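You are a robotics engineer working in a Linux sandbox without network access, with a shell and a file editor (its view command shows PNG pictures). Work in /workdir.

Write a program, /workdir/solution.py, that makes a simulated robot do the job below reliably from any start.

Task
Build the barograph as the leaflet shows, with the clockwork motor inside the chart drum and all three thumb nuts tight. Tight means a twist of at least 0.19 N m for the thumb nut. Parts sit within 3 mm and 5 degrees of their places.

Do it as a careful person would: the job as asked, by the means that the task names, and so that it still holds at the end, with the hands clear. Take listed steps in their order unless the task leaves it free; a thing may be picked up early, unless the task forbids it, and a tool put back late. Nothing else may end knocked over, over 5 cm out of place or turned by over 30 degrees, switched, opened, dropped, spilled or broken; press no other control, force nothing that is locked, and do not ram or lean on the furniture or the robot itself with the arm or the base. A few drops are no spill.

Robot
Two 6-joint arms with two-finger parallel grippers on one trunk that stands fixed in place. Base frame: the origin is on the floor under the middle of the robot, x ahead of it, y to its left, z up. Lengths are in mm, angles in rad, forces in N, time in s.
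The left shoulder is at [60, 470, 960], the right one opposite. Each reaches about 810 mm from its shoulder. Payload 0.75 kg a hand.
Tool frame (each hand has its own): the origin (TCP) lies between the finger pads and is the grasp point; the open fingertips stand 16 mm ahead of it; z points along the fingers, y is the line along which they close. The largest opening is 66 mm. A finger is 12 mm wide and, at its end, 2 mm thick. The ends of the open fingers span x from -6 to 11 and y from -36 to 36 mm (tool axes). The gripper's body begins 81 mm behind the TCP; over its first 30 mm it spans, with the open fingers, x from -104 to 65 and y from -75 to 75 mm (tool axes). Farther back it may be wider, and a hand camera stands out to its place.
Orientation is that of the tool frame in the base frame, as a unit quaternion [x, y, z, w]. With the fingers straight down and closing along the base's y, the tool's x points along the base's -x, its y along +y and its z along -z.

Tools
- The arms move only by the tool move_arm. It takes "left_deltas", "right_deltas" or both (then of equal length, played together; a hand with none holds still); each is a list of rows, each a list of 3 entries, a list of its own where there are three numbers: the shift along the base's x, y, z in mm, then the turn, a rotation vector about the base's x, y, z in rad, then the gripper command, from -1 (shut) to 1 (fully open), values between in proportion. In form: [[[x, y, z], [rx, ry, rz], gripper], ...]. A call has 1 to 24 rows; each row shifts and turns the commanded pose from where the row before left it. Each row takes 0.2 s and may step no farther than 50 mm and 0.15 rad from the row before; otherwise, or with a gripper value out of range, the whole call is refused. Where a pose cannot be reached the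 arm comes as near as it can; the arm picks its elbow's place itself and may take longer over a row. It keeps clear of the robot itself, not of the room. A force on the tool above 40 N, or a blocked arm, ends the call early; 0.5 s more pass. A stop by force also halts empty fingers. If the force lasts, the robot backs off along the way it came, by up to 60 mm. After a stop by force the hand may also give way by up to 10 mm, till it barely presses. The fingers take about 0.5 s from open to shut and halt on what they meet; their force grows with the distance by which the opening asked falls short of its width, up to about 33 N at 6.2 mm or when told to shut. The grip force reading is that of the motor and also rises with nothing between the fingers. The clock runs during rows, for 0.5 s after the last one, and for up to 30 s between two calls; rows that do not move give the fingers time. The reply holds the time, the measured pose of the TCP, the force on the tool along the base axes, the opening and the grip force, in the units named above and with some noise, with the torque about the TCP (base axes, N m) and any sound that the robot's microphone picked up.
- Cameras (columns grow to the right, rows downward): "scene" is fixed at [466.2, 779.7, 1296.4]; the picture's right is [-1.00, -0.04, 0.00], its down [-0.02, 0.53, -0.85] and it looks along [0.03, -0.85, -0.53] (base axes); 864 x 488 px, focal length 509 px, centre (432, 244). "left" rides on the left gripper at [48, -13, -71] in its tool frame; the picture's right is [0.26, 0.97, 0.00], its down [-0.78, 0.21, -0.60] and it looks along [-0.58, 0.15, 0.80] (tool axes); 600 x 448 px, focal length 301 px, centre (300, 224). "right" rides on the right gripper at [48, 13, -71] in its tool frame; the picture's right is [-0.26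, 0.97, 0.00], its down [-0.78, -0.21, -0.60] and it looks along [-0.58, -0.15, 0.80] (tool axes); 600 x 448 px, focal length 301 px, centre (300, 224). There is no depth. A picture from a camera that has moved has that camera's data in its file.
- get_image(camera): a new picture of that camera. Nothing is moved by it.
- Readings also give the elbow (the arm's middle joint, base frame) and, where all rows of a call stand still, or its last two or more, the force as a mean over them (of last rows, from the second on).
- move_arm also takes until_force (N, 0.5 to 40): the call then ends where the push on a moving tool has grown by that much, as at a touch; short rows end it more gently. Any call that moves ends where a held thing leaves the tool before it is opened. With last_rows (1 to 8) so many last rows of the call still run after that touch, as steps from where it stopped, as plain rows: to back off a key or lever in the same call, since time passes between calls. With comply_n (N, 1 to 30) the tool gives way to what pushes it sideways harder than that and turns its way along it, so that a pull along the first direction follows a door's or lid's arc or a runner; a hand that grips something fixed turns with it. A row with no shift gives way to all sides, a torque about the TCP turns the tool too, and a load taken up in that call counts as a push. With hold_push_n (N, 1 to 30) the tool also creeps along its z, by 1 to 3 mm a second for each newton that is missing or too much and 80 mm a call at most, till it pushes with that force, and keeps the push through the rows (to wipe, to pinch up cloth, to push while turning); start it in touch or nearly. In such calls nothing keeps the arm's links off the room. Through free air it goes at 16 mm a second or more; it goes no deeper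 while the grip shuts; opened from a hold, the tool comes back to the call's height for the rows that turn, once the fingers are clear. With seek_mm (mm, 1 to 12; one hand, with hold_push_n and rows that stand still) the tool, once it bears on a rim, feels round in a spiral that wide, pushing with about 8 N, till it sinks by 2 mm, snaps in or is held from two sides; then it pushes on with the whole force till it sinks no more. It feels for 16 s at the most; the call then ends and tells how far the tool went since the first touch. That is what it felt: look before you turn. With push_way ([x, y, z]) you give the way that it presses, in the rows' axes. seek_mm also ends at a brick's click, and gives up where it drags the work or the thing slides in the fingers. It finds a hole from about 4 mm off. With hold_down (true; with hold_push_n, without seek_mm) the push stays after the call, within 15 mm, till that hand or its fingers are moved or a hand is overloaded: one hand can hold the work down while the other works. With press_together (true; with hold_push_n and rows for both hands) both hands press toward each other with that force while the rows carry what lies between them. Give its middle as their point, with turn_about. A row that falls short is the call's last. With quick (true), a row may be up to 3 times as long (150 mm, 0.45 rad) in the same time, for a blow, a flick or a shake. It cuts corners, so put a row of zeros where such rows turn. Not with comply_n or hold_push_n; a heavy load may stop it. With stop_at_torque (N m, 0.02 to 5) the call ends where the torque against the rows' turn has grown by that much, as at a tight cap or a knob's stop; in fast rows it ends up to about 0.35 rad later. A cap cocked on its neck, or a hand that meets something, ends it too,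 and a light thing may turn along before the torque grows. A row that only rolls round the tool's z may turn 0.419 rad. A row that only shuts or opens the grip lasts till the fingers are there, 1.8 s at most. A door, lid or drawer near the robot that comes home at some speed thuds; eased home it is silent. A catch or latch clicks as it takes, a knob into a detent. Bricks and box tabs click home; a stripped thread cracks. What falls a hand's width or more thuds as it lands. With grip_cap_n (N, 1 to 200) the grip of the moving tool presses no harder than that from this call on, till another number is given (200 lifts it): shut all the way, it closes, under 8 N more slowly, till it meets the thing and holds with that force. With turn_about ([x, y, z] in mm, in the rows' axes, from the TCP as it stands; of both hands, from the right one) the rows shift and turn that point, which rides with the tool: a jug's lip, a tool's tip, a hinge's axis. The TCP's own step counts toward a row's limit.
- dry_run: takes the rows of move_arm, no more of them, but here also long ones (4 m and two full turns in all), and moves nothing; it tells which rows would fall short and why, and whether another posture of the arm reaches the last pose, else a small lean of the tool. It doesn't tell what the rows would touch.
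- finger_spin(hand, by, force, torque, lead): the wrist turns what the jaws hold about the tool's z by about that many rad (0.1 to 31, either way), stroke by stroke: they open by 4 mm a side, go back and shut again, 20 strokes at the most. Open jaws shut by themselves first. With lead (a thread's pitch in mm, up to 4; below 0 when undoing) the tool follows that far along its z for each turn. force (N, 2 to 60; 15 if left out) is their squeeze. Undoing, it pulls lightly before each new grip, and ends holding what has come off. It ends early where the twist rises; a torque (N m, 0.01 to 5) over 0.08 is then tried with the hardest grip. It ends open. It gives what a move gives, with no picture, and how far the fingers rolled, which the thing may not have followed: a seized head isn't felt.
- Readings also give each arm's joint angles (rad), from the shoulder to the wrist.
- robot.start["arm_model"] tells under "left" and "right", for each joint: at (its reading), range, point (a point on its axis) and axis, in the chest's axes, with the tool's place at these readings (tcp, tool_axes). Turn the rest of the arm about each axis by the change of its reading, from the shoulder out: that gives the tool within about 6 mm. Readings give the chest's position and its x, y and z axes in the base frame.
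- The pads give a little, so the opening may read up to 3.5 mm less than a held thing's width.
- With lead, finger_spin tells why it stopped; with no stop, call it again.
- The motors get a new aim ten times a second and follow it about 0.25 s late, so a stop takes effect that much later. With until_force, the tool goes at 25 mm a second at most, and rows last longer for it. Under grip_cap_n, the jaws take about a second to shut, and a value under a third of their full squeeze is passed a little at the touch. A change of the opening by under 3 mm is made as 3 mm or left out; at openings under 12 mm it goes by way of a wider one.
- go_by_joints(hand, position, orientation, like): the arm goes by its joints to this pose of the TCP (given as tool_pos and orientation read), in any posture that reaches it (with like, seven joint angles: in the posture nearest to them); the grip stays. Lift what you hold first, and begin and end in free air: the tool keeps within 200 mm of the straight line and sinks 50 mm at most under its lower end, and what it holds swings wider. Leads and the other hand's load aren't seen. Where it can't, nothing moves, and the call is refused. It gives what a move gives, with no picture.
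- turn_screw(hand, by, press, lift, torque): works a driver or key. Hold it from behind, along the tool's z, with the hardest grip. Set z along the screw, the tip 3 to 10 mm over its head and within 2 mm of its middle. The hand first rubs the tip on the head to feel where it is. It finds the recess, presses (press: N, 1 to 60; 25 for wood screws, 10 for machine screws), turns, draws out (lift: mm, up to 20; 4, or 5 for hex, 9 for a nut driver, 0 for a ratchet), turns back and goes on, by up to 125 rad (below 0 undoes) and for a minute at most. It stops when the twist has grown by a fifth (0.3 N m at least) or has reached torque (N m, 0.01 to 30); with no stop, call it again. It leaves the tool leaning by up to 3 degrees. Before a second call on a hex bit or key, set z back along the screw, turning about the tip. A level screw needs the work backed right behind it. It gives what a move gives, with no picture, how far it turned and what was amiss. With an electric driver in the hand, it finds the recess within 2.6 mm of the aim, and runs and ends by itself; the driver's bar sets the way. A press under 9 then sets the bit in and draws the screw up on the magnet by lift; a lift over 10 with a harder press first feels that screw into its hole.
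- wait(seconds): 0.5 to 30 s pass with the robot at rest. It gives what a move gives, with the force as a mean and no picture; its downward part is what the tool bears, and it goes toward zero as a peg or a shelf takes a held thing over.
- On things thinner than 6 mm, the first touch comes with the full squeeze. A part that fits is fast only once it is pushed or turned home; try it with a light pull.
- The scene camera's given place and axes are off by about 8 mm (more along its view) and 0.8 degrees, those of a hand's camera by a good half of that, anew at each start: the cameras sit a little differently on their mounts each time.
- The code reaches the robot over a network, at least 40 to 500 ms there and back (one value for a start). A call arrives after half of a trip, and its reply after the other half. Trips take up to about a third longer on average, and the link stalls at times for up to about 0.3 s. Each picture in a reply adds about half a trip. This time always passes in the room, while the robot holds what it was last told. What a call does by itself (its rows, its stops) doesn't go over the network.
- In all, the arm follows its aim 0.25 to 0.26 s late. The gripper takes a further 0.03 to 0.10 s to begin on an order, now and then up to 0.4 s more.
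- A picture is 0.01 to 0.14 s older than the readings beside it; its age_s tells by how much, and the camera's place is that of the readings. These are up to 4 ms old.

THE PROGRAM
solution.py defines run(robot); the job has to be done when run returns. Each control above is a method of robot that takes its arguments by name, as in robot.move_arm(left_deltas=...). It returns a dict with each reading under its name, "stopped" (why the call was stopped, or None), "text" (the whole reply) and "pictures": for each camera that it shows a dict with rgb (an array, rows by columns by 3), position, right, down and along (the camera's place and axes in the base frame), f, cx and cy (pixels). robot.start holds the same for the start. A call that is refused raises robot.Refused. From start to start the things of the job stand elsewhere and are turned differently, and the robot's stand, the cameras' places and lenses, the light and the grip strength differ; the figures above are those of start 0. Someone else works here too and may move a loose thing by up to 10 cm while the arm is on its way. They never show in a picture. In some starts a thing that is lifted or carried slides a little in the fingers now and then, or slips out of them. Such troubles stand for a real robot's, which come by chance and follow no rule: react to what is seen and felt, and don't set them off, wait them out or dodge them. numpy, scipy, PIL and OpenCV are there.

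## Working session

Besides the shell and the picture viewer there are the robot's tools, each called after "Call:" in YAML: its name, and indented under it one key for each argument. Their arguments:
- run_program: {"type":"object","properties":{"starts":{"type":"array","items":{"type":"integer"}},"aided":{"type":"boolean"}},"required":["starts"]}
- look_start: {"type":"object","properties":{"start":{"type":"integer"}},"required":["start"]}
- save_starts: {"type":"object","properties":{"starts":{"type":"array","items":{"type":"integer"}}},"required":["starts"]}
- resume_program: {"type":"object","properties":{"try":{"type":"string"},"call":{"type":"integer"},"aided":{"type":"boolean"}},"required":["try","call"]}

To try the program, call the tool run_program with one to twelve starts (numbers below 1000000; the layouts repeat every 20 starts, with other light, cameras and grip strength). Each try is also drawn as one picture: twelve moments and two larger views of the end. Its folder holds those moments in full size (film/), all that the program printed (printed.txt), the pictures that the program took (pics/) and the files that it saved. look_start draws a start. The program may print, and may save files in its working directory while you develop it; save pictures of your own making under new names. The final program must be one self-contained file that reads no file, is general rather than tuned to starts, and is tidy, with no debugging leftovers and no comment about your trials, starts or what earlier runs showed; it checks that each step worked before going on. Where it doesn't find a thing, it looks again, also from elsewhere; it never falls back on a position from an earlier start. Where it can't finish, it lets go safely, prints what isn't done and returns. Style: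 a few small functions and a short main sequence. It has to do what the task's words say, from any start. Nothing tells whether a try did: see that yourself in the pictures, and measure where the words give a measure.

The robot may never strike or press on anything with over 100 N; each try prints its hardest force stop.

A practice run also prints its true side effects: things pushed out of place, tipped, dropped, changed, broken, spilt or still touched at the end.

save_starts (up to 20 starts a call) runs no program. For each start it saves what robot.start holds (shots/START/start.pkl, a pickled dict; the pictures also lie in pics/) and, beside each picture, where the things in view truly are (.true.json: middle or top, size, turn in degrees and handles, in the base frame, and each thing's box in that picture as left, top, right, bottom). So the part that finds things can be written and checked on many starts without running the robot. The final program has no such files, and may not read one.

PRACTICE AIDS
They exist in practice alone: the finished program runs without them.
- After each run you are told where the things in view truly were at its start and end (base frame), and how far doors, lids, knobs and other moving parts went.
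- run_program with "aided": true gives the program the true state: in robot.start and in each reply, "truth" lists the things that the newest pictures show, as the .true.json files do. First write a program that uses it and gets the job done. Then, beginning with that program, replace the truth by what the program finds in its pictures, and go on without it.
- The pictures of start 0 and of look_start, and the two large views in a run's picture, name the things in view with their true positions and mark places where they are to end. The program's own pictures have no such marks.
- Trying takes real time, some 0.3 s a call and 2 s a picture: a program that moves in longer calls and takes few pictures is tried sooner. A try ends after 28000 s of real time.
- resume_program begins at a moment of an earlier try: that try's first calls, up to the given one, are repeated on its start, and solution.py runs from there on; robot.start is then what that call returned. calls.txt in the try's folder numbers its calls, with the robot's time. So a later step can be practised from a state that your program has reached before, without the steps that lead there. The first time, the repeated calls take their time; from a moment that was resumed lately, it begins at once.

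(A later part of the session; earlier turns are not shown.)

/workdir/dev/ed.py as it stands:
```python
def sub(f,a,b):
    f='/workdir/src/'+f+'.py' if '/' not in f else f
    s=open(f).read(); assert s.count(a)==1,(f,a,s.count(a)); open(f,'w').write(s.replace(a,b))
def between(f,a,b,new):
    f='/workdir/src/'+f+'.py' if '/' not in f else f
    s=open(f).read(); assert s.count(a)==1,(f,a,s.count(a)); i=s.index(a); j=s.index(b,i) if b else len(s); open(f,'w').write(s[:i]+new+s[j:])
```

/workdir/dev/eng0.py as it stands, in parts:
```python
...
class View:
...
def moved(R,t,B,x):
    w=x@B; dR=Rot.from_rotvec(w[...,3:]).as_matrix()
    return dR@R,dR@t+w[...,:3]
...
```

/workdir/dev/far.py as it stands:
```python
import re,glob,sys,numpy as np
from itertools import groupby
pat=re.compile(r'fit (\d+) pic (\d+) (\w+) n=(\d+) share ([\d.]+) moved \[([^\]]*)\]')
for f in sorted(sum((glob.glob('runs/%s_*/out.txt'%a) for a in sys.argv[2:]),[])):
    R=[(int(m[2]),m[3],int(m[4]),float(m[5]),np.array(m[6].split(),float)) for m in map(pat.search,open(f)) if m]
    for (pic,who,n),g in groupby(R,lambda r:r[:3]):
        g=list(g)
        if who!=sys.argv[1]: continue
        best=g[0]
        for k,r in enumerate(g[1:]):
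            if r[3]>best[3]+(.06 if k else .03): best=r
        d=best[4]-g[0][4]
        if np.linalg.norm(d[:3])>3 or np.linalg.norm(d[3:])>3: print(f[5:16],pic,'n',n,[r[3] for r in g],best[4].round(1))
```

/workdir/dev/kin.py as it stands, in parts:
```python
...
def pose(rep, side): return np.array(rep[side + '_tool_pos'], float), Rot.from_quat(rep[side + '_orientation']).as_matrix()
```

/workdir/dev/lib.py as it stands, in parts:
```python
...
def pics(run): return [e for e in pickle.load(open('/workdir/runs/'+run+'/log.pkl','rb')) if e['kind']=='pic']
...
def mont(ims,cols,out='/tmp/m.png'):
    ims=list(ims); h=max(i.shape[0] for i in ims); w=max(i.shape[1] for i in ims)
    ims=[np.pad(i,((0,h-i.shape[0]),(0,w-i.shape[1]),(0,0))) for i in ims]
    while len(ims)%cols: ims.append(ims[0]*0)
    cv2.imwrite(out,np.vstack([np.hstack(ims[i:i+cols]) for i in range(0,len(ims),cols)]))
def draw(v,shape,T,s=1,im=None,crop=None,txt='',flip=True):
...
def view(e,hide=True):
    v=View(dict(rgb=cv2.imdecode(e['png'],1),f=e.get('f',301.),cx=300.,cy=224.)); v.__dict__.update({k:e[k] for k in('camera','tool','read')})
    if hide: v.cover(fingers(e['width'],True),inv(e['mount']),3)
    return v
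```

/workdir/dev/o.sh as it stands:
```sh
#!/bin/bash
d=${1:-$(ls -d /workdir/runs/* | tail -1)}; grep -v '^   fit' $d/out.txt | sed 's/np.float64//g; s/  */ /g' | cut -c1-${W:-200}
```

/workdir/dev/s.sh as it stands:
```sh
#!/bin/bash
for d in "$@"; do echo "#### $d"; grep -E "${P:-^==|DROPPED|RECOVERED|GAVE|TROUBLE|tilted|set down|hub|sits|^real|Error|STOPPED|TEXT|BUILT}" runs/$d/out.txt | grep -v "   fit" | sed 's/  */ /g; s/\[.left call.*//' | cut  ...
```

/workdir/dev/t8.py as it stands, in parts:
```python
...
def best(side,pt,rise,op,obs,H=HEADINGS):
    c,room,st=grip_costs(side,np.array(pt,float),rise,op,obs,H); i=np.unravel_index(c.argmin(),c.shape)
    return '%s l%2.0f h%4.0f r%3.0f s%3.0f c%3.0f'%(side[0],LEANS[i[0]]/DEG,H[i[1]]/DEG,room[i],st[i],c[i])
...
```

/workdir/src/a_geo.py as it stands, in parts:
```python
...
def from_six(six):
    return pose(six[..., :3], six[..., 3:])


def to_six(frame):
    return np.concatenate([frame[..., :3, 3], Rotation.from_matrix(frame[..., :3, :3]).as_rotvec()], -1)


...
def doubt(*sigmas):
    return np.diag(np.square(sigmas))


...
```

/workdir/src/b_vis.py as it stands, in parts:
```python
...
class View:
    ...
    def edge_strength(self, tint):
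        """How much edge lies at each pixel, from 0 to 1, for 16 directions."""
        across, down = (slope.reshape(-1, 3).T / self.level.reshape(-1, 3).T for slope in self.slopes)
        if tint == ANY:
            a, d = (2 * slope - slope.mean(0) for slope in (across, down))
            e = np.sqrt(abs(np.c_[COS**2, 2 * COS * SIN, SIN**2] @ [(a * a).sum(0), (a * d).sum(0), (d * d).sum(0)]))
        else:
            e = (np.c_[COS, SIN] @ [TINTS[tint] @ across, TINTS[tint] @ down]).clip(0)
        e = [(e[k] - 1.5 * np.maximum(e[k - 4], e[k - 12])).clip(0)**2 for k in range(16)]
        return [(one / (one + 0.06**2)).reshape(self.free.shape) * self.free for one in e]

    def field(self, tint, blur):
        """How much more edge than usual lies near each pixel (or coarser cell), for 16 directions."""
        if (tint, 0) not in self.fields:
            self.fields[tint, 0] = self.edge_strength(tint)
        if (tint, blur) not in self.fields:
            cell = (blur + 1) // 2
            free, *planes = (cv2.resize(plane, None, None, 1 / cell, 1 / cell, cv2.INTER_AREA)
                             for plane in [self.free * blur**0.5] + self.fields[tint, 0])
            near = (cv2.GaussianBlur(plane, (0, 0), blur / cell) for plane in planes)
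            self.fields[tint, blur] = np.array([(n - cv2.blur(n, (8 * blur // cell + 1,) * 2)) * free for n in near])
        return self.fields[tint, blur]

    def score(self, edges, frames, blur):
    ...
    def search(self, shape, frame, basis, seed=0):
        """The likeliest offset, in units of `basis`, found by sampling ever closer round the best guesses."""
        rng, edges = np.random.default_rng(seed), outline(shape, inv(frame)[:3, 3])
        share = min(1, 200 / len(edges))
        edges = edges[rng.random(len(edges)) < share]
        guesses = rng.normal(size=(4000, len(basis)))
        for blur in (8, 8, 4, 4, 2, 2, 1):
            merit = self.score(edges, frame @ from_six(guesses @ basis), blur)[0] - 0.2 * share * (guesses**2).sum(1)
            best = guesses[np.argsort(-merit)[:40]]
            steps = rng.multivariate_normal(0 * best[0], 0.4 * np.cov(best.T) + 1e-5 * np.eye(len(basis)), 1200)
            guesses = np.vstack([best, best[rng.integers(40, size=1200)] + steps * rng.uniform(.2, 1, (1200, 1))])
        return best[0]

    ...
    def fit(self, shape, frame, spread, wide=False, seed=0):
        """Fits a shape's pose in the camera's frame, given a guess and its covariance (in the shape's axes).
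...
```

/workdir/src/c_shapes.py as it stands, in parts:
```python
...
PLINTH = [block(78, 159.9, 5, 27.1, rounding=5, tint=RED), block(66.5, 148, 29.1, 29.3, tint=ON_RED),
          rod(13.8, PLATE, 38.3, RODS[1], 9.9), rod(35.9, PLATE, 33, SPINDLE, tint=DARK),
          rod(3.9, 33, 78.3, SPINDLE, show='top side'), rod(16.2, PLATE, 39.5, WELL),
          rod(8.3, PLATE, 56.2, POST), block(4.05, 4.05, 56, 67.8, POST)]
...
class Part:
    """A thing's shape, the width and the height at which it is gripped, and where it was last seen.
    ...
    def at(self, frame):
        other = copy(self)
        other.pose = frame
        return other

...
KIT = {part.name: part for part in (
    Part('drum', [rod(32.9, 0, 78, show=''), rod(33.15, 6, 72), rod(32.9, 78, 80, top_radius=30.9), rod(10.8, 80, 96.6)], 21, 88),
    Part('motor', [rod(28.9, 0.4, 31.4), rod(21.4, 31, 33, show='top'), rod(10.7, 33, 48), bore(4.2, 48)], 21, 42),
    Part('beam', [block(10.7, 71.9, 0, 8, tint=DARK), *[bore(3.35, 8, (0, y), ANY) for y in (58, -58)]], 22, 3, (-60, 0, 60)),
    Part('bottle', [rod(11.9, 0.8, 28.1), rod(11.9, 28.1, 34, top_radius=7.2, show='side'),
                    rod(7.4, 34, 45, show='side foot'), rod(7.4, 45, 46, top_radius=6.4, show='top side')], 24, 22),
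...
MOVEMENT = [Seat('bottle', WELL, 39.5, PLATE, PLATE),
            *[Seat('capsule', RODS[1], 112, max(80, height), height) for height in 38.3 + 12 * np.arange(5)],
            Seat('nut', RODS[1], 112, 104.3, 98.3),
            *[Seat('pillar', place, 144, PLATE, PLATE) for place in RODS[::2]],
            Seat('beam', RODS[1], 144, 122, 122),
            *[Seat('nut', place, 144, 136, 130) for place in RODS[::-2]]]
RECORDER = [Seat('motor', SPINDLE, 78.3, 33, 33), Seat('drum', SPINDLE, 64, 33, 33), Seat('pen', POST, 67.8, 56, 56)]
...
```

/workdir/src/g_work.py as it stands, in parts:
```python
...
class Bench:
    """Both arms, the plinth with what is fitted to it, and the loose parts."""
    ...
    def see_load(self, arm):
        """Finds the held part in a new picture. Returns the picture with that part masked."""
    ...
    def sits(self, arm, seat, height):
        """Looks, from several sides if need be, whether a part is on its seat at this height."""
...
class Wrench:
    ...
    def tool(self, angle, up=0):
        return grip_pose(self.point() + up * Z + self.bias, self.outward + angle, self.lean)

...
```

```bash
cd /workdir; P='TROUBLE|tilted \{|^real|Error|STOPPED|TEXT|BUILT' W=170 dev/s.sh $(ls runs | grep ^039)
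```

```text
#### 039_start40
!! TROUBLE tighten the nut is not seen between the fingers pic 185 fit 1001 
BUILT
real 9668 s cpu 463 s calls 1385 pics 235
#### 039_start41
BUILT
real 9072 s cpu 446 s calls 1233 pics 235
#### 039_start42
#### 039_start43
BUILT
real 9038 s cpu 459 s calls 1238 pics 241
#### 039_start44
!! TROUBLE fit the capsule is not where it was pic 86 fit 429 
BUILT
real 9497 s cpu 624 s calls 1284 pics 249
#### 039_start45
BUILT
real 9264 s cpu 487 s calls 1281 pics 252
#### 039_start47
BUILT
real 8721 s cpu 495 s calls 1271 pics 249
#### 039_start51
!! TROUBLE fit the capsule is not where it was pic 66 fit 299 
 STOPPED 403 stopped in row 4 (left hand): the held thing left the tool; the commanded pose is now the measured one
 TEXT 403 stopped in row 4 (left hand): the held thing left the tool; the commanded pose is now the measured one
!! TROUBLE fit stopped in row 4 (left hand): the held thing left the tool; the commanded pose is now the measured one pic 104 fit 491 
!! TROUBLE fit the nut is not seen in the hand pic 138 fit 657 
BUILT
real 10200 s cpu 1027 s calls 1512 pics 321
#### 039_start52
!! TROUBLE fit the drum is not where it was pic 221 fit 1193 
 STOPPED 1283 stopped in row 6 (right hand): the held thing left the tool; the commanded pose is now the measured one
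 TEXT 1283 stopped in row 6 (right hand): the held thing left the tool; the commanded pose is now the measured one
!! TROUBLE fit stopped in row 6 (right hand): the held thing left the tool; the commanded pose is now the measured one pic 249 fit 1320 
!! TROUBLE fit no pen is found within reach pic 264 fit 1365 
BUILT
real 8720 s cpu 724 s calls 1432 pics 291
#### 039_start55
BUILT
real 8760 s cpu 459 s calls 1219 pics 234
#### 039_start57
BUILT
real 9939 s cpu 482 s calls 1238 pics 243
#### 039_start58
```

```bash
cd /workdir; ls -la runs/039_start{40,51,52,47}/log.pkl runs/038_start{23,37}/log.pkl 2>&1 | cut -c20-; grep -B14 -A10 "TROUBLE.*between" runs/039_start40/out.txt | grep -v see_plinth | sed 's/  */ /g; s/ sd .*//' | cut -c1-170; echo; grep -B40 -A3 "TROUBLE.*in the hand" runs/039_start51/out.txt | grep -v see_plinth | sed 's/  */ /g; s/ sd .*//' | cut -c1-170 | tail -22
```

```text
agent 10870970 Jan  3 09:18 runs/038_start23/log.pkl
agent 12677933 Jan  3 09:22 runs/038_start37/log.pkl
agent 30588213 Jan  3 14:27 runs/039_start40/log.pkl
agent 32644636 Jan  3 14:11 runs/039_start47/log.pkl
agent 39645591 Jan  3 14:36 runs/039_start51/log.pkl
agent 31232993 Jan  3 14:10 runs/039_start52/log.pkl
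 m 182 [-0.55 0.01 -7.47] tilt [ 0.16 -0.07] held [ 8.15 -0.14 17.33] w 25.0 q [0.6, 0.61, 0.61, 0.55, 0.55, 0.55] [0.7]
 fit 995 pic 183 sits n=50 share 0.65 moved [-0.06 0.14 -0.28 -0.01 -0.09 0. ]
 fit 996 pic 183 sits n=50 share 0.64 moved [-0.06 0.14 -0.28 -0.02 -0.1 0. ]
 fit 997 pic 183 sits n=50 share 0.66 moved [ 0.04 0.15 -0.3 0.11 -0.52 0. ]
 sits True [0.65, 0.64, 0.66] [ 0.04 0.15 -0.3 0.11 -0.52 0. ] []
 fit 998 pic 184 see_nut n=4 share 0.20 moved [-0.41 0.42 -0.06 -0.01 0. -0. ]
 fit 999 pic 184 see_nut n=4 share 0.19 moved [-0.28 0.42 -0.26 -0.01 0. -0. ]
 fit 1000 pic 184 see_nut n=4 share 0.24 moved [-1.4 -0.05 1.54 -0.01 -0.02 -0. ]
 fit 1001 pic 184 see_nut n=4 share 0.21 moved [ 0.15 0.72 0.45 -0.07 -0.05 -0. ]
!! TROUBLE tighten the nut is not seen between the fingers pic 185 fit 1001 ['left call 915 t 1934 at [328.91 398.98 999.49] F [ 7.8 -2.1 2.1] M [ 0.04 -0.03 -0.01] w 65.
CHECKPOINT trouble915 call 915
Trouble: the nut is not seen between the fingers
 fit 1005 pic 186 see_nut n=4 share 0.22 moved [-0.18 -0.4 0.24 0. 0. -0. ]
 fit 1006 pic 186 see_nut n=4 share 0.20 moved [ 0.64 -0.15 -0.57 0. -0. -0. ]
 fit 1007 pic 186 see_nut n=4 share 0.64 moved [-0.1 -1.33 4.5 -0.1 0.05 0. ]
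 fit 1008 pic 186 see_nut n=4 share 0.65 moved [-0.17 -1.4 4.58 -0.26 0.13 0. ]
 fit 1009 pic 187 see_nut n=4 share 0.62 moved [-0.17 -0.05 0.03 -0.01 0.01 0. ]

 fit 636 pic 134 see_load n=4 share 0.54 moved [-0.5 0.02 0.08 0.13 -0.11 -0. ]
 m 134 [-5.67 -0.66 5.41] tilt [0.47 0.61] held [ 4.47 0.12 18.58] w 24.3 q [0.55, 0.36, 0.54, 0.53, 0.53, 0.52] [3.0]
 fit 640 pic 135 see_load n=4 share 0.58 moved [-0.4 -0.19 0. 0.16 -0.41 0.01]
 fit 641 pic 135 see_load n=4 share 0.58 moved [-0.39 -0.19 -0.01 0.16 -0.41 0.01]
 fit 642 pic 135 see_load n=4 share 0.59 moved [-0.35 -0.19 0.02 0.2 -0.7 0.01]
 fit 643 pic 135 see_load n=4 share 0.59 moved [-0.38 -0.19 0.01 0.22 -0.54 0.01]
 m 135 [-2.72 -1.61 0.51] tilt [0.24 0.29] held [ 4.36 -0.01 18.64] w 24.3 q [0.58, 0.59, 0.59, 0.51, 0.51, 0.51] [0.0]
 feel right call 524 t 1243 at [ 443.23 -114.73 869.13] F [-5. -3. 7.5] M [-0.34 0.32 -0.02] w 24.3 f 32.7
 fit 647 pic 136 see_load n=4 share 0.47 moved [-0.4 -0.2 -0.3 -0.16 1.14 0.01]
 fit 648 pic 136 see_load n=4 share 0.48 moved [-0.42 -0.21 -0.27 -0.17 1.17 0.01]
 fit 649 pic 136 see_load n=4 share 0.29 moved [ 0.44 0.08 -0.54 0.81 -6.61 -0.02]
 fit 650 pic 136 see_load n=4 share 0.52 moved [-0.51 -0.22 -0.29 -0.21 1.7 0.01]
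 m 136 [ 1.54 0.96 -1.89] tilt [0.55 0.22] held [ 4.28 -0.13 19.03] w 24.3 q [0.48, 0.29, 0.52, 0.52, 0.52, 0.52] [0.0]
 feel right call 526 t 1250 at [ 445.19 -112.33 866.82] F [-4.2 -3.2 7.9] M [-0.41 0.35 -0.05] w 24.3 f 33.5
 fit 654 pic 137 see_load n=4 share 0.26 moved [-0.05 -0.16 0.32 0.03 -0.16 0.01]
 fit 655 pic 137 see_load n=4 share 0.22 moved [-2.53 -0.39 -0.82 0.12 -0.87 0. ]
 fit 656 pic 137 see_load n=4 share 0.18 moved [ -1.92 -0.06 -3.99 2.13 -17.19 -0.08]
 fit 657 pic 137 see_load n=4 share 0.23 moved [-2.49 -0.39 -0.85 0.12 -1.21 0. ]
!! TROUBLE fit the nut is not seen in the hand pic 138 fit 657 ['left call 527 t 1194 at [ 330.4 399.08 1000.39] F [ 8.5 -3.3 1. ] M [-0.06 -0.29 -0.04] w 65.7 f 0.1', 'r
CHECKPOINT trouble527 call 527
Trouble: the nut is not seen in the hand
 fit 658 pic 138 see_load n=4 share 0.24 moved [ 0.06 -0.28 0.14 -0.05 0.19 0.01]
```

```bash
cd /workdir; sed -n '/STOPPED 1283/,$p' runs/039_start52/out.txt | grep -v "   fit" | sed 's/  */ /g; s/np.float64//; s/array//g' | cut -c1-170 | head -30; awk '/^== pillar \(20, 33/{f=1} f&&/^ sits/{exit} f' runs/039_start51/out.txt | grep -E "^  m |feel|^==" | sed 's/  */ /g; s/ q \[[^]]*\]//; s/right call.*\] F/F/' | cut -c1-110
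```

```text
 STOPPED 1283 stopped in row 6 (right hand): the held thing left the tool; the commanded pose is now the measured one
 TEXT 1283 stopped in row 6 (right hand): the held thing left the tool; the commanded pose is now the measured one
!! TROUBLE fit stopped in row 6 (right hand): the held thing left the tool; the commanded pose is now the measured one pic 249 fit 1320 ['left call 1284 t 2345 at [ 330.7
CHECKPOINT trouble1284 call 1284
Trouble: stopped in row 6 (right hand): the held thing left the tool; the commanded pose is now the measured one
survey room 151.0 call 1337
 pen (([604.5, 43.1, 766.5]), (-41.7), [])
 peaks pen 0.153@604,43,766 0.134@589,-462,758 0.114@802,-197,744 0.111@797,-224,749 0.089@771,-196,741 0.088@587,-429,754 0.088@790,114,739
 tilted set()
CHECKPOINT survey1337 call 1337
!! TROUBLE fit no pen is found within reach pic 264 fit 1365 ['left call 1337 t 2438 at [332.81 399.1 996.97] F [ 7.4 -2.2 2. ] M [ 0.03 -0.02 0. ] w 65.7 f 0.0', 'right 
CHECKPOINT trouble1337 call 1337
Trouble: no pen is found within reach
survey room 151.0 call 1387
 pen (([ 590.1, -463. , 755.8]), (7.6), [])
 peaks pen 0.137@590,-463,755 0.097@704,203,738 0.090@802,-223,743 0.088@794,-195,753 0.086@703,219,739 0.082@404,-387,739 0.077@587,-428,753
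 tilted set()
CHECKPOINT survey1387 call 1387
== pen (-45, -105) right cost 7.9 [97.59 20. ] [88.28 20. ] True call 1387
 picked right call 1398 t 2655 at [ 591.82 -463.69 816.94] F [ 1.8 -0.6 -6. ] M [ 0.04 -0.3 -0.1 ] w 16.2 f 26.1 held [ 7.29 0. 23.35] from [ 590.59 -464.82 756.42]
 m 281 [-4.06 5.33 38.31] tilt [-0.38 1.84] yaw 8.5 held [ 8.46 0.23 21.06] w 16.2 q [0.51, 0.51, 0.51, 0.49, 0.49, 0.49] [0.0]
 m 282 [-3.15 3.06 24.52] tilt [ 0.23 -0.1 ] yaw 5.9 held [ 8.26 -0.06 20.65] w 16.2 q [0.57, 0.57, 0.57, 0.47, 0.47, 0.48] [8.3]
 m 283 [-1.55 1.7 16.39] tilt [-0.41 -0.3 ] yaw 2.7 held [ 8.68 0.21 21. ] w 16.2 q [0.57, 0.57, 0.57, 0.49, 0.49, 0.37] [2.7]
 m 284 [-1.89 -1.27 4.53] tilt [-0.36 -0.15] yaw 0.9 held [ 8.68 0.15 20.99] w 16.2 q [0.6, 0.6, 0.6, 0.52, 0.52, 0.52] [1.4]
 m 285 [ 0.01 -2.61 2.76] tilt [-1.04 -0.17] yaw 0.5 held [ 8.53 0.18 20.94] w 16.2 q [0.62, 0.62, 0.62, 0.48, 0.49, 0.49] [1.2]
 feel right call 1412 t 2689 at [ 538.95 -156.91 822.27] F [ 3.9 -0.6 1.8] M [-0.12 -0.07 0.03] w 16.2 f 25.8
 m 286 [-0.44 -0.26 -9.03] tilt [-0.61 -1.22] yaw 0.3 held [ 8.78 0.18 20.87] w 16.2 q [0.6, 0.57, 0.6, 0.47, 0.47, 0.47] [1.2]
 m 287 [ 0.03 -0.36 -12.33] tilt [-0.92 -1.11] yaw 0.1 held [ 8.56 -0.09 21.02] w 16.2 q [0.58, 0.57, 0.57, 0.46, 0.47, 0.47] [1.2]
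 sits True [0.38, 0.38, 0.4] [ 0.44 -0.6 -0.19 0.36 -1.25 0.45] []
Fitted: pen
== pillar (20, 33) right cost 2.1 [ 7.5 10. ] [45. 10.] True call 807
 m 183 [-4.18 5.91 31.13] tilt [-1.66 -2.11] held [13.42 0.39 83.96] w 16.3 [0.5]
 m 184 [-5.25 4.4 24.84] tilt [-0.19 0.04] held [13.45 0.28 83.67] w 16.3 [0.4]
 m 185 [-2.03 2.34 14.24] tilt [-0.12 1.25] held [13.17 0.26 84.43] w 16.3 [2.2]
 m 186 [-0.73 1.39 5.82] tilt [-0.01 0.43] held [13.28 0.25 83.93] w 16.3 [3.6]
 m 187 [ 0.26 -0.58 1.89] tilt [-0.11 -0.29] held [13.08 0.13 84.21] w 16.3 [0.0]
 feel F [ 2.5 2.6 -2.3] M [-0.09 -0.01 0. ] w 16.3 f 33.6
 m 188 [ 1.52 -1.03 0. ] tilt [-0.65 -0.69] held [13.37 0.01 84.07] w 16.3 [0.0]
 feel F [13.8 13.5 5.2] M [-0.27 0.09 0.02] w 16.3 f 32.9
 m 189 [ 2.84 -1.17 -0.22] tilt [-0.8 -1.03] held [13.11 0.2 83.9 ] w 16.3 [0.0]
 m 190 [ 0.06 -1.24 26.43] tilt [ 0.22 -0.4 ] held [13.32 0.06 83.86] w 16.3 [0.0]
 m 191 [-3.01 3.99 24.7 ] tilt [-0.28 -0.07] held [13.37 -0.03 84.03] w 16.3 [2.9]
 m 192 [-3.07 2.49 16.45] tilt [0.2 0.98] held [13.09 0.29 84.2 ] w 16.3 [1.7]
 m 193 [-1.08 1.52 4.39] tilt [-0.07 0.03] held [12.91 -0.15 84.16] w 16.3 [3.6]
 m 194 [ 0.11 -0.25 2.43] tilt [-0.05 0.03] held [13.26 0.31 84.13] w 16.3 [0.0]
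 feel F [ 5. 4.1 -1.9] M [ 0.09 -0.15 0. ] w 16.3 f 32.8
 m 195 [ 1.38 -0.43 0.77] tilt [-0.43 -0.41] held [13.48 0.26 84.19] w 16.3 [0.0]
 feel F [ 4.2 4.7 -3.3] M [ 0.07 -0.16 -0.01] w 16.3 f 33.0
 m 196 [-0.4 0.4 -3.91] tilt [-0.4 -0.36] held [13.19 0.6 84.07] w 16.3 [0.0]
 feel F [ 6.1 7. -0.7] M [-0.21 0.06 -0.03] w 16.3 f 32.7
 m 197 [-0.1 0.8 -3.98] tilt [-0.33 -0.48] held [13.27 0.61 84.09] w 16.3 [0.0]
 m 198 [ 0.36 -0.36 23.41] tilt [ 0.17 -0.07] held [13.3 0.58 83.93] w 16.3 [0.0]
 m 199 [-0.71 2.61 17.79] tilt [ 0.8 -0.22] held [12.86 0.26 84.16] w 16.3 [2.1]
 m 200 [-1.67 -0.15 1.38] tilt [0.24 0.4 ] held [13.44 0.37 84.06] w 16.3 [3.0]
 feel F [ 2.9 2.5 -2.8] M [-0.05 -0.06 0.02] w 16.3 f 32.7
 m 201 [-2.33 0.28 -0.37] tilt [-0.35 0.22] held [12.77 0.2 83.85] w 16.3 [3.0]
 feel F [ 7.2 6.6 -0.9] M [-0.27 0.07 0.04] w 16.3 f 33.4
 m 202 [-1.82 0.75 -0.82] tilt [-0.55 -0.12] held [12.68 0.1 83.87] w 16.3 [3.0]
 m 203 [-2.95 1.03 26.8 ] tilt [-0.08 0.27] held [12.6 -0.3 84.15] w 16.3 [3.0]
 m 204 [-2.62 2.86 25.52] tilt [-0.07 0.23] held [12.72 0.4 84.1 ] w 16.3 [0.5]
 m 205 [-2.24 2.31 13.38] tilt [0.16 0.13] held [12.71 0.17 84.14] w 16.3 [3.3]
 m 206 [-1.52 0.82 6.17] tilt [-0.08 -0.12] held [12.6 0.16 84.32] w 16.3 [0.0]
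 m 207 [0.4 0.96 5.84] tilt [-0.26 -0.35] held [12.67 -0.01 84.28] w 16.3 [0.3]
 m 208 [-0.3 0.06 0.66] tilt [-0.11 -0.19] held [12.58 0.05 84.17] w 16.3 [0.4]
 feel F [ 6. 6.6 -1.5] M [-0.02 -0.1 -0.03] w 16.3 f 33.3
 m 209 [ 0.27 0.54 -2.11] tilt [-0.23 -0.78] held [12.07 0.56 84.27] w 16.3 [0.4]
 feel F [-6.2 -6.4 -7.6] M [ 0.12 -0.2 -0.03] w 16.3 f 32.9
 m 210 [ 0.14 0.94 -4.04] tilt [-0.49 -1.17] held [11.77 0.34 84.49] w 16.3 [0.4]
 m 211 [ 0. 0.74 -17.96] tilt [-0.4 -1.09] held [11.85 -0.11 84.18] w 16.3 [0.4]
 m 212 [ -0.12 0.69 -114.27] tilt [-0.24 -0.76] held [12.4 -0.09 83.85] w 16.3 [0.4]
```

View /workdir/runs/039_start40/film.png

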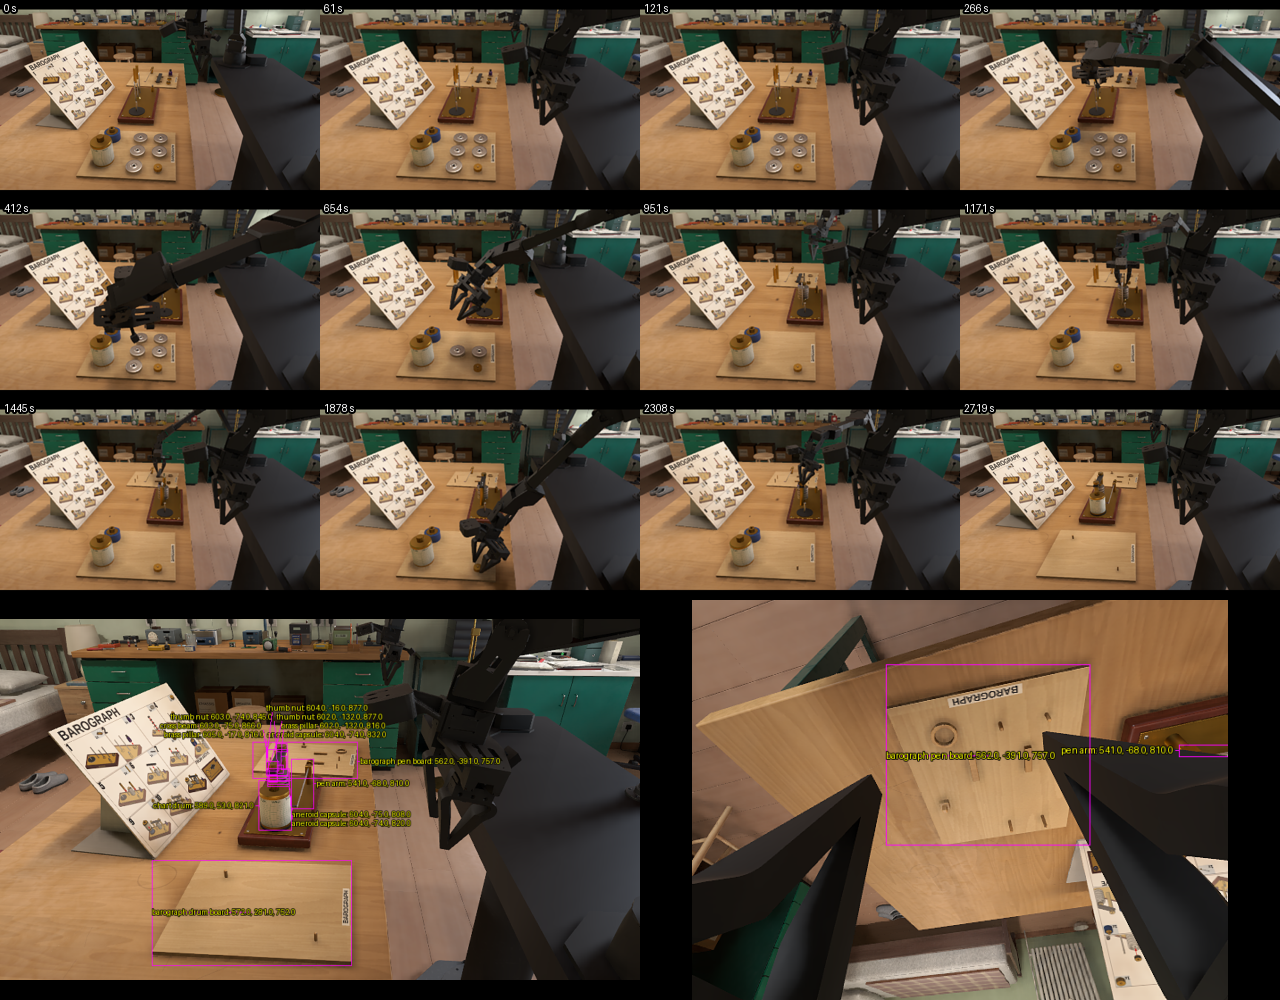

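```bash
cd /workdir; cat > dev/t.py <<'E'
exec(open('dev/lib.py').read())
ims=[]; nut=KIT['nut'].shape
P=pics('039_start40'); e=P[184]; v=view(e); T=P[183]['plinth']@pose((20,33,136))
ims.append(draw(v,nut,inv(v.camera)@T,3,crop=220))
for sg in (3.7,6):
    print(sg,[round(v.fit(nut,inv(v.camera)@T,doubt(sg,sg,sg,.005,.005,0),True,seed)[2],2) for seed in range(8)])
rng=np.random.default_rng(0); t=time.time(); R=[]
for k in range(30):
    f,_,s=v.fit(nut,inv(v.camera)@T@pose(rng.normal(0,2.5,3)),doubt(3,3,3,.005,.005,0)); R.append((round(s,2),f))
print(sorted(float(r[0]) for r in R),time.time()-t); f=max(R,key=lambda r:r[0])[1]; print(to_six(inv(T)@v.camera@f)); ims.append(draw(v,nut,f,3,crop=220))
P=pics('039_start51')
H=inv(P[136]['tool'])@P[136]['part_pose']
for i in (135,136,137,138):
    v=view(P[i]); ims.append(draw(v,nut,inv(v.camera)@v.tool@H,2,crop=220,txt=str(i)))
mont(ims,3)
E
python3 dev/t.py; grep -A12 "TROUBLE.*in the hand" runs/039_start51/out.txt | grep -v see_plinth | sed 's/  */ /g; s/ sd .*//' | cut -c1-170 | tail -6
```

```text
3.7 [np.float64(0.21), np.float64(0.62), np.float64(0.21), np.float64(0.62), np.float64(0.23), np.float64(0.23), np.float64(0.21), np.float64(0.62)]
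6 [np.float64(0.62), np.float64(0.62), np.float64(0.62), np.float64(0.62), np.float64(0.62), np.float64(0.62), np.float64(0.62), np.float64(0.62)]
[0.14, 0.15, 0.15, 0.15, 0.15, 0.16, 0.16, 0.17, 0.17, 0.17, 0.19, 0.2, 0.2, 0.2, 0.2, 0.2, 0.21, 0.21, 0.21, 0.23, 0.25, 0.62, 0.62, 0.62, 0.62, 0.62, 0.62, 0.62, 0.62, 0.62] 0.17040014266967773
[ 1.08  1.36  1.68 -0.    0.    0.  ]
Trouble: the nut is not seen in the hand
 fit 658 pic 138 see_load n=4 share 0.24 moved [ 0.06 -0.28 0.14 -0.05 0.19 0.01]
 fit 659 pic 138 see_load n=4 share 0.24 moved [ 0.06 -0.17 0.16 0.06 -0.08 0.01]
 fit 660 pic 138 see_load n=4 share 0.23 moved [-2.33 -0.33 -0.8 0.38 -2.51 -0. ]
 fit 661 pic 138 see_load n=4 share 0.24 moved [ 0.08 -0.33 0.07 -0.12 0.3 0.01]
 set down right call 538 t 1269 at [381.88 -73.14 831.09] F [-1.5 -1. -6. ] M [ 0.22 -0.17 -0.03] w 38.4 f 0.1 nut [380.91 -76.39 770.35]
```

View /tmp/m.png

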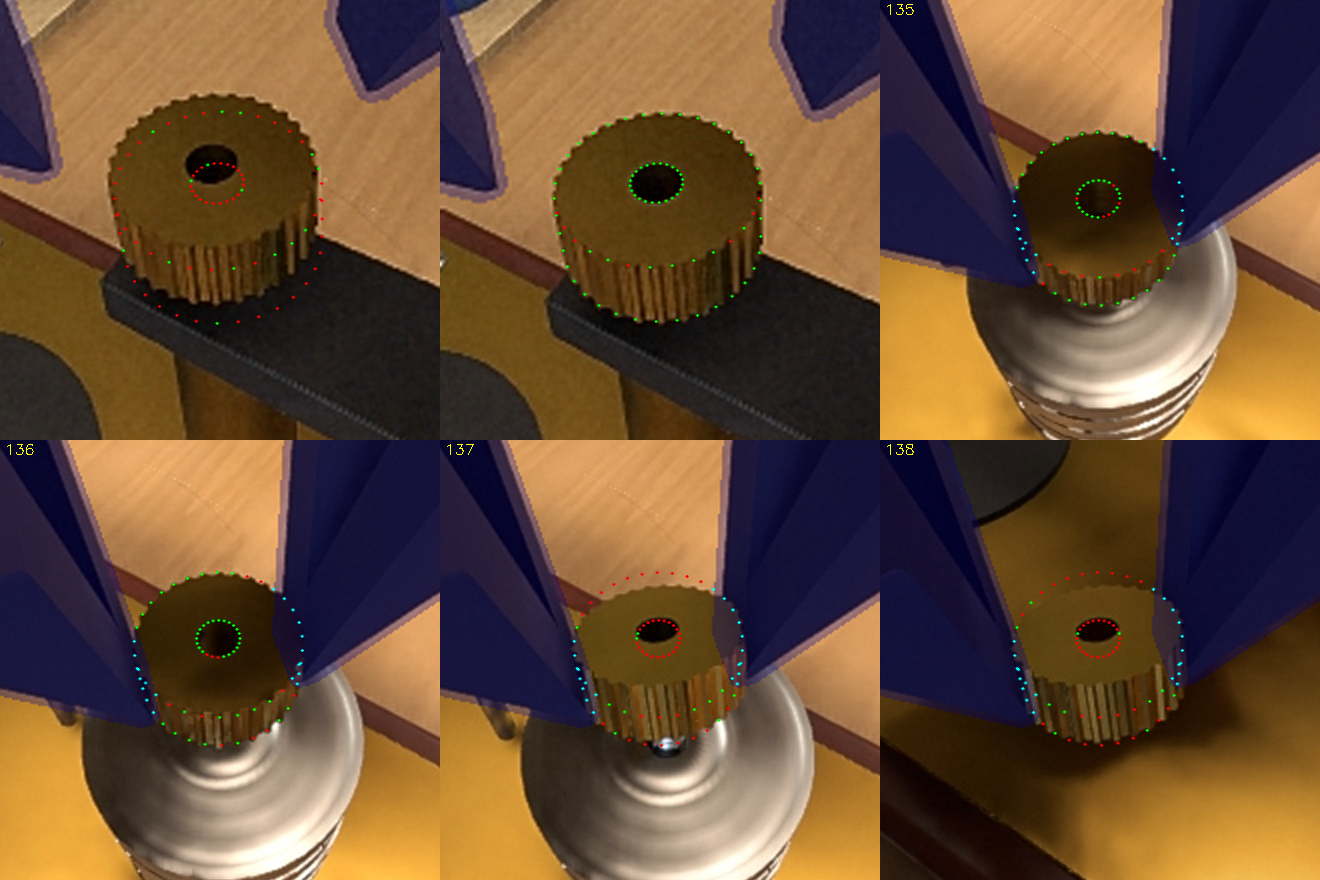

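```bash
cd /workdir; cp -r src dev/src_039; cat > dev/t30.py <<'E'
exec(open('dev/lib.py').read())
import resource
nut=KIT['nut'].shape; t=time.process_time()
for run,i,k,z in (('039_start40',184,183,136),('038_start36',192,191,133),('038_start36',192,191,136)):
    P=pics(run); e=P[i]; v=view(e); T=P[k]['plinth']@pose((20,33,z)); pl=P[k]; del P
    for sg in (1.5,3.7,6):
        print(sg,sum(v.fit(nut,inv(v.camera)@T,doubt(sg,sg,sg,.005,.005,0),True,seed)[2]>.5 for seed in range(12)),end=' | ')
    v=view(pl); rng=np.random.default_rng(1); ok=0
    for seed in range(20):
        G=pl['plinth']@from_six(rng.normal(size=6)*[45,60,10,.04,.04,.08]); f,_,s=v.fit(PLINTH,inv(v.camera)@G,2*doubt(45,60,10,.04,.04,.08),True,seed); ok+=norm((v.camera@f-pl['plinth'])[:3,3])<5
    print('plinth',ok,'of 20')
print('cpu %.0f MB %.0f'%(time.process_time()-t,resource.getrusage(0).ru_maxrss/1e3))
E
python3 dev/t30.py; sed -i "s/^    print()$/    import resource; print('MB',resource.getrusage(0).ru_maxrss\/1e3)/" dev/t12.py; python3 dev/t12.py 038_start37:94 | cut -c1-900
```

```text
1.5 0 | 3.7 5 | 6 12 | plinth 16 of 20
1.5 0 | 3.7 6 | 6 12 | plinth 20 of 20
1.5 0 | 3.7 12 | 6 12 | plinth 20 of 20
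cpu 20 MB 391
## 038_start37:94 cpu 85 set()
  wrong [] 15 15
   beam [0.35] 0.194@499,-171,744 0.189@594,-166,745;   bottle [0.27] 0.073@811,-102,739 0.053@542,164,768;   capsule [0.16 0.15 0.14 0.14 0.12] 0.073@800,198,745 0.073@792,-11,759;   drum [0.16] 0.065@397,-277,747 0.057@808,-127,749;   motor [0.2] 0.068@818,-60,745 0.056@808,-151,750;   nut [0.29 0.28 0.24] 0.076@798,211,741 0.075@805,149,754;   pen [0.2] 0.102@813,-157,740 0.092@766,-1,740;   pillar [0.33 0.32] 0.130@683,-283,733 0.105@402,-234,743;MB 536.016
```

```bash
cd /workdir; cat > dev/t.py <<'E'
exec(open('dev/ed.py').read())
sub('b_vis',"""        return [(one / (one + 0.06**2)).reshape(self.free.shape) * self.free for one in e]
""","""        return np.array([(one / (one + 0.06**2) * self.free.ravel() * 255).astype('u1') for one in e]).reshape(16, *self.free.shape)
""")
sub('b_vis',"""        e = [(e[k] - 1.5 * np.maximum(e[k - 4], e[k - 12])).clip(0)**2 for k in range(16)]
        return np.array([(one / (one + 0.06**2) * self.free.ravel() * 255).astype('u1') for one in e]).reshape(16, *self.free.shape)
""","""        clean = ((e[k] - 1.5 * np.maximum(e[k - 4], e[k - 12])).clip(0).reshape(self.free.shape)**2 for k in range(16))
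        return [(255 * one / (one + 0.06**2) * self.free + 0.5).astype('u1') for one in clean]
""")
sub('b_vis',"How much edge lies at each pixel, from 0 to 1, for","How much edge lies at each pixel, from 0 to 255, for")
between('b_vis',"            cell = (blur + 1) // 2\n            free, *planes","        return self.fields[tint, blur]","""            cell = (blur + 1) // 2
            planes = (cv2.resize(plane.astype('f4'), None, None, 1 / cell, 1 / cell, cv2.INTER_AREA)
                      for plane in [self.free] + self.fields[tint, 0])
            weight = next(planes) * blur**0.5 / 255
            near = (cv2.GaussianBlur(plane, (0, 0), blur / cell) for plane in planes)
            self.fields[tint, blur] = np.array([((n - cv2.blur(n, (8 * blur // cell + 1,) * 2)) * weight).astype('f2') for n in near])
""")
E
python3 dev/t.py; python3 dev/t30.py
cat > dev/t.py <<'E'
exec(open('dev/ed.py').read())
sub('b_vis',"""            guesses = np.vstack([best, best[rng.integers(40, size=1200)] + steps * rng.uniform(.2, 1, (1200, 1))])
""","""            guesses = np.vstack([best, best[rng.integers(40, size=1200)] + steps * rng.uniform(.2, 1, (1200, 1)),
                                 rng.normal(size=(600, len(basis)))])
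""")
E
python3 dev/t.py; python3 dev/t30.py
```

```text
1.5 0 | 3.7 6 | 6 11 | plinth 15 of 20
1.5 0 | 3.7 5 | 6 12 | plinth 20 of 20
1.5 0 | 3.7 11 | 6 12 | plinth 20 of 20
cpu 22 MB 262
1.5 12 | 3.7 12 | 6 12 | plinth 16 of 20
1.5 12 | 3.7 12 | 6 12 | plinth 19 of 20
1.5 12 | 3.7 12 | 6 12 | plinth 19 of 20
cpu 27 MB 262
```

```bash
cd /workdir; cat > dev/t31.py <<'E'
import sys; sys.path.insert(0,'dev')
from lib import *
import lib
seats=MOVEMENT+RECORDER; SH=[]
_f=View.fit
def f2(*a,**k):
    o=_f(*a,**k); SH.append(round(float(o[2]),2)); return o
View.fit=f2
def plinth(n,P): return Part('plinth',PLINTH+[x.moved(pose((*s.place,s.height))) for s in seats[:n] for x in KIT[s.part].shape]).at(P)
for run in sys.argv[1:]:
    L=pics(run); b=Bench.__new__(Bench); H=None; n=0; pos=[]; neg=[]
    for i,e in enumerate(L):
        class A:
            width=e['width']
            def look(s): return view(e)
            def look_at(s,*a):
                if getattr(s,'used',0): raise StopIteration
                s.used=1; return view(e)
        if 'part_pose' in e:
            h=inv(e['tool'])@e['part_pose']; a=A(); a.load=copy(KIT[e['part']]); a.held=h if H is None else H; n+=1
            try:
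                b.see_load(a); d=to_six(inv(e['part_pose'])@a.load.pose)*[1,1,1,57,57,0]
                if norm(d)>2.5: print(run,i,e['part'],SH[-4:],d)
            except Trouble: print(run,i,e['part'],'lost',SH[-4:])
            H=h
        else: H=None
        if 'sits' in e:
            k=e['done']
            for j in (k,k+1,14):
                if j>14 or (j==14 and k<12): continue
                s=seats[j]; b.plinth=plinth(min(j,k+1),e['plinth'])
                if j==k and s.part=='nut': continue
                try: ok=b.sits(A(),s,s.release if s.part=='nut' else s.height)
                except StopIteration: ok=False
                (pos if j==k else neg).append('%s%s%.2f'%(s.part[:3],'' if ok==(j==k) else '!!',max(SH[-3:-1])))
    print(run,n,'present',' '.join(pos),'\n     absent',' '.join(neg),flush=True)
E
ls runs/039*/log.pkl | wc -l; (timeout 560 python3 dev/t31.py 039_start52 039_start40 039_start43 039_start57 > /tmp/a.txt 2>&1 & timeout 560 python3 dev/t31.py 039_start51 039_start47 039_start41 039_start55 > /tmp/b.txt 2>&1; wait); cut -c1-200 /tmp/a.txt /tmp/b.txt
```

```text
10
039_start52 118 present bot0.49 cap0.60 cap0.49 cap0.56 cap0.56 cap0.60 pil0.53 pil0.63 bea0.52 mot0.60 dru0.62 pen0.37 pen0.37 
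     absent cap0.06 cap0.27 cap0.25 cap0.26 cap0.25 nut0.11 pil0.11 pil0.09 pil0.05 bea0.05 nut0.08 nut0.12 nut0.08 mot0.09 mot0.09 dru0.15 pen0.08 pen0.09 pen0.09
039_start40 128 pillar [0.53, 0.54, 0.55, 0.55] [-2.34 -0.25  0.34 -0.13  0.91  0.  ]
039_start40 136 pillar [0.67, 0.67, 0.67, 0.67] [ 1.13  0.07 -2.36  0.15 -1.7  -0.  ]
039_start40 137 pillar [0.66, 0.66, 0.68, 0.68] [-1.15 -0.02  2.5  -0.02  1.71  0.  ]
039_start40 110 present bot0.58 cap0.66 cap0.58 cap0.63 cap0.59 cap0.58 pil0.61 pil0.69 bea0.73 mot0.68 dru0.70 pen0.49 pen0.49 
     absent cap0.05 cap0.29 cap0.29 cap0.29 cap0.28 nut0.09 pil0.12 pil0.10 pil0.08 bea0.08 nut0.10 nut0.17 nut0.17 mot0.06 mot0.11 dru0.17 pen0.05 pen0.06 pen0.06
039_start43 85 capsule [0.51, 0.51, 0.51, 0.51] [  0.67  -0.09 -11.21  -0.03  -2.37   0.  ]
039_start43 133 pillar [0.46, 0.5, 0.5, 0.5] [-2.52 -0.44  1.04 -0.17  0.38 -0.  ]
039_start43 118 present bot0.53 cap0.62 cap0.62 cap0.61 cap0.64 cap0.62 pil0.60 pil0.65 bea0.65 mot0.67 dru0.65 pen0.41 pen0.41 
     absent cap0.06 cap0.31 cap0.33 cap0.31 cap0.29 nut0.10 pil0.09 pil0.08 pil0.06 bea0.05 nut0.10 nut0.11 nut0.15 mot0.05 mot0.09 dru0.13 pen0.06 pen0.05 pen0.05
039_start51 136 nut [0.43, 0.43, 0.59, 0.5] [-0.64 -0.07  0.32 -0.19  2.58  0.  ]
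039_start51 143 present bot0.56 cap0.67 cap0.61 cap0.65 cap0.63 cap0.62 pil0.58 pil0.70 bea0.72 mot0.71 dru0.70 pen0.55 pen0.55 
     absent cap0.04 cap0.33 cap0.34 cap0.33 cap0.32 nut0.11 pil0.11 pil0.09 pil0.08 pil0.04 bea0.07 nut0.07 nut0.14 nut0.19 mot0.07 mot0.09 dru0.17 pen0.08 pen0.09 pen0.09
039_start47 124 present bot0.55 cap0.57 cap0.62 cap0.60 cap0.56 cap0.60 pil0.66 pil0.68 bea0.74 mot0.72 dru0.67 pen0.54 pen0.54 
     absent cap0.05 cap0.36 cap0.35 cap0.34 cap0.32 nut0.13 pil0.07 pil0.06 pil0.06 bea0.05 nut0.08 nut0.13 nut0.19 mot0.06 mot0.09 dru0.15 pen0.09 pen0.07 pen0.07
039_start41 161 nut [0.62, 0.62, 0.68, 0.64] [ 0.86  0.32 -0.59  1.21 -1.89 -0.  ]
039_start41 112 present bot0.56 cap0.70 cap0.61 cap0.65 cap0.67 cap0.67 pil0.71 pil0.79 bea0.76 mot0.72 dru0.68 pen0.55 pen0.55 
     absent cap0.07 cap0.34 cap0.34 cap0.35 cap0.34 nut0.12 pil0.10 pil0.10 pil0.04 bea0.06 nut0.08 nut0.18 nut0.15 mot0.05 mot0.08 dru0.16 pen0.06 pen0.09 pen0.09
```

```bash
cd /workdir; grep -E "pic 8[5-7] see_load|^  m (8[2-9]|9[0-2]) " runs/039_start43/out.txt | sed 's/  */ /g; s/ sd .*//; s/ q .*//' | cut -c1-120; python3 dev/far.py see_load 039 | cut -c1-120; cat > dev/t.py <<'E'
exec(open('dev/lib.py').read())
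P=pics('039_start43'); ims=[]
for i in (84,85):
    e=P[i]; v=view(e); ims.append(draw(v,KIT['capsule'].shape,inv(v.camera)@e['part_pose'],txt=str(i)))
mont(ims,2)
E
python3 dev/t.py
```

```text
 m 82 [ 1.44 -7.54 0.13] tilt [ 1.76 -7.82] held [11.15 -0.03 13.72] w 49.3
 m 83 [ 0.26 -5.76 27.11] tilt [ 2.19 -8.56] held [11.21 -0.17 14.09] w 49.3
 m 84 [ 4.68 7.62 24.87] tilt [-0.45 0.24] held [11.27 0.11 13.39] w 49.3
 fit 426 pic 85 see_load n=2 share 0.52 moved [-0.07 0.08 0.07 0.13 -0.16 0. ]
 fit 427 pic 85 see_load n=2 share 0.52 moved [-0.06 0.08 0.07 0.13 -0.16 0. ]
 fit 428 pic 85 see_load n=2 share 0.65 moved [-0.36 0.14 11.33 0.16 2.23 -0.03]
 fit 429 pic 85 see_load n=2 share 0.53 moved [-0.07 0.1 0.08 0.16 -0.17 0.01]
 m 85 [ 2.06 6.67 27.47] tilt [-0.11 -2.18] held [2.53 0.14 6.6 ] w 49.3
 fit 433 pic 86 see_load n=2 share 0.34 moved [ 0.1 0.02 -0.54 0.09 0.29 -0. ]
 fit 434 pic 86 see_load n=2 share 0.60 moved [ 0.38 0.04 -2.37 -0.12 1.6 -0.03]
 fit 435 pic 86 see_load n=2 share 0.61 moved [ 0.81 0.16 -2.4 -0.13 1.62 -0.04]
 fit 436 pic 86 see_load n=2 share 0.61 moved [ 0.52 0.11 -2.39 -0.11 1.62 -0.03]
 m 86 [1.03 3.3 9.65] tilt [ 0. -1.57] held [4.25 0.41 8.25] w 49.3
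 fit 440 pic 87 see_load n=2 share 0.13 moved [ 0.23 0.06 -0.07 -0.01 0.14 -0. ]
 fit 441 pic 87 see_load n=2 share 0.53 moved [-0.2 -0.14 -3.25 -0.34 2.11 -0.04]
 fit 442 pic 87 see_load n=2 share 0.58 moved [ 3.93 0.95 -3.42 -0.35 2.18 -0.06]
 fit 443 pic 87 see_load n=2 share 0.54 moved [-0.26 -0.12 -3.26 -0.33 2.15 -0.04]
 m 87 [1.68 2.91 6.34] tilt [-0.01 -1.47] held [7.04 0.19 9.78] w 49.3
 m 88 [1.58 3.04 6.02] tilt [-0.13 -0.14] held [ 7.38 0.22 10.09] w 49.3
 m 89 [ 0.47 -0.3 -24.21] tilt [-0.63 5.33] held [11.48 -0.04 13.44] w 49.3
 m 90 [ -0.16 -0.09 -34.78] tilt [-0.4 5.06] held [11.37 0.12 13.15] w 49.3
039_start40 228 n 5 [0.16, 0.2, 0.59, 0.38] [ -0.   -1.8 -15.8  -7.1  -0.3   0.4]
039_start43 54 n 2 [0.13, 0.45, 0.62, 0.61] [ 0.   0.1 -4.1  3.8  1.1  0. ]
039_start43 82 n 2 [0.16, 0.12, 0.53, 0.15] [-2.6 -0.8  2.3 -3.1 12.1 -0.1]
039_start43 85 n 2 [0.52, 0.52, 0.65, 0.53] [-0.4  0.1 11.3  0.2  2.2 -0. ]
039_start43 87 n 2 [0.13, 0.53, 0.58, 0.54] [-0.2 -0.1 -3.2 -0.3  2.1 -0. ]
039_start43 89 n 2 [0.19, 0.24, 0.55, 0.55] [ 0.6  0.1 -5.4  0.3 -4.3  0.1]
039_start43 211 n 4 [0.18, 0.39, 0.64, 0.64] [-0.  -0.2 -5.4 -0.7 -1.2  0.1]
039_start45 78 n 2 [0.23, 0.67, 0.68, 0.68] [-0.2 -0.1 -1.1  1.5 -3.9 -0. ]
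039_start47 77 n 2 [0.13, 0.33, 0.66, 0.65] [ 0.2 -0.2 -7.   0.7 -0.2  0. ]
039_start47 195 n 4 [0.22, 0.22, 0.64, 0.24] [-0.9  3.5  1.2 12.8  3.   0.1]
039_start47 196 n 4 [0.18, 0.18, 0.62, 0.18] [ 0.2 -0.8  0.1 -9.9 -2.5 -0. ]
039_start51 183 n 2 [0.5, 0.49, 0.66, 0.57] [ 2.8  0.5 -2.7  0.6 -3.1  0. ]
039_start51 290 n 4 [0.19, 0.22, 0.62, 0.63] [ 1.4 -0.3 -6.6 -0.1 -0.9 -0.1]
039_start52 137 n 2 [0.3, 0.3, 0.6, 0.6] [  4.2   0.2 -10.5   0.1  -3.1  -0. ]
039_start55 58 n 2 [0.25, 0.24, 0.6, 0.59] [ 0.2 -0.7  0.8 -5.7 -1.5 -0. ]
039_start55 206 n 4 [0.19, 0.62, 0.63, 0.63] [ 0.5  0.  -5.1 -0.3 -1.6  0. ]
039_start55 216 n 4 [0.29, 0.64, 0.64, 0.65] [ 0.6  0.  -4.4 -0.  -0.6  0.1]
039_start57 169 n 4 [0.46, 0.46, 0.6, 0.54] [-1.  -0.4  1.8 -1.2  3.6 -0. ]
```

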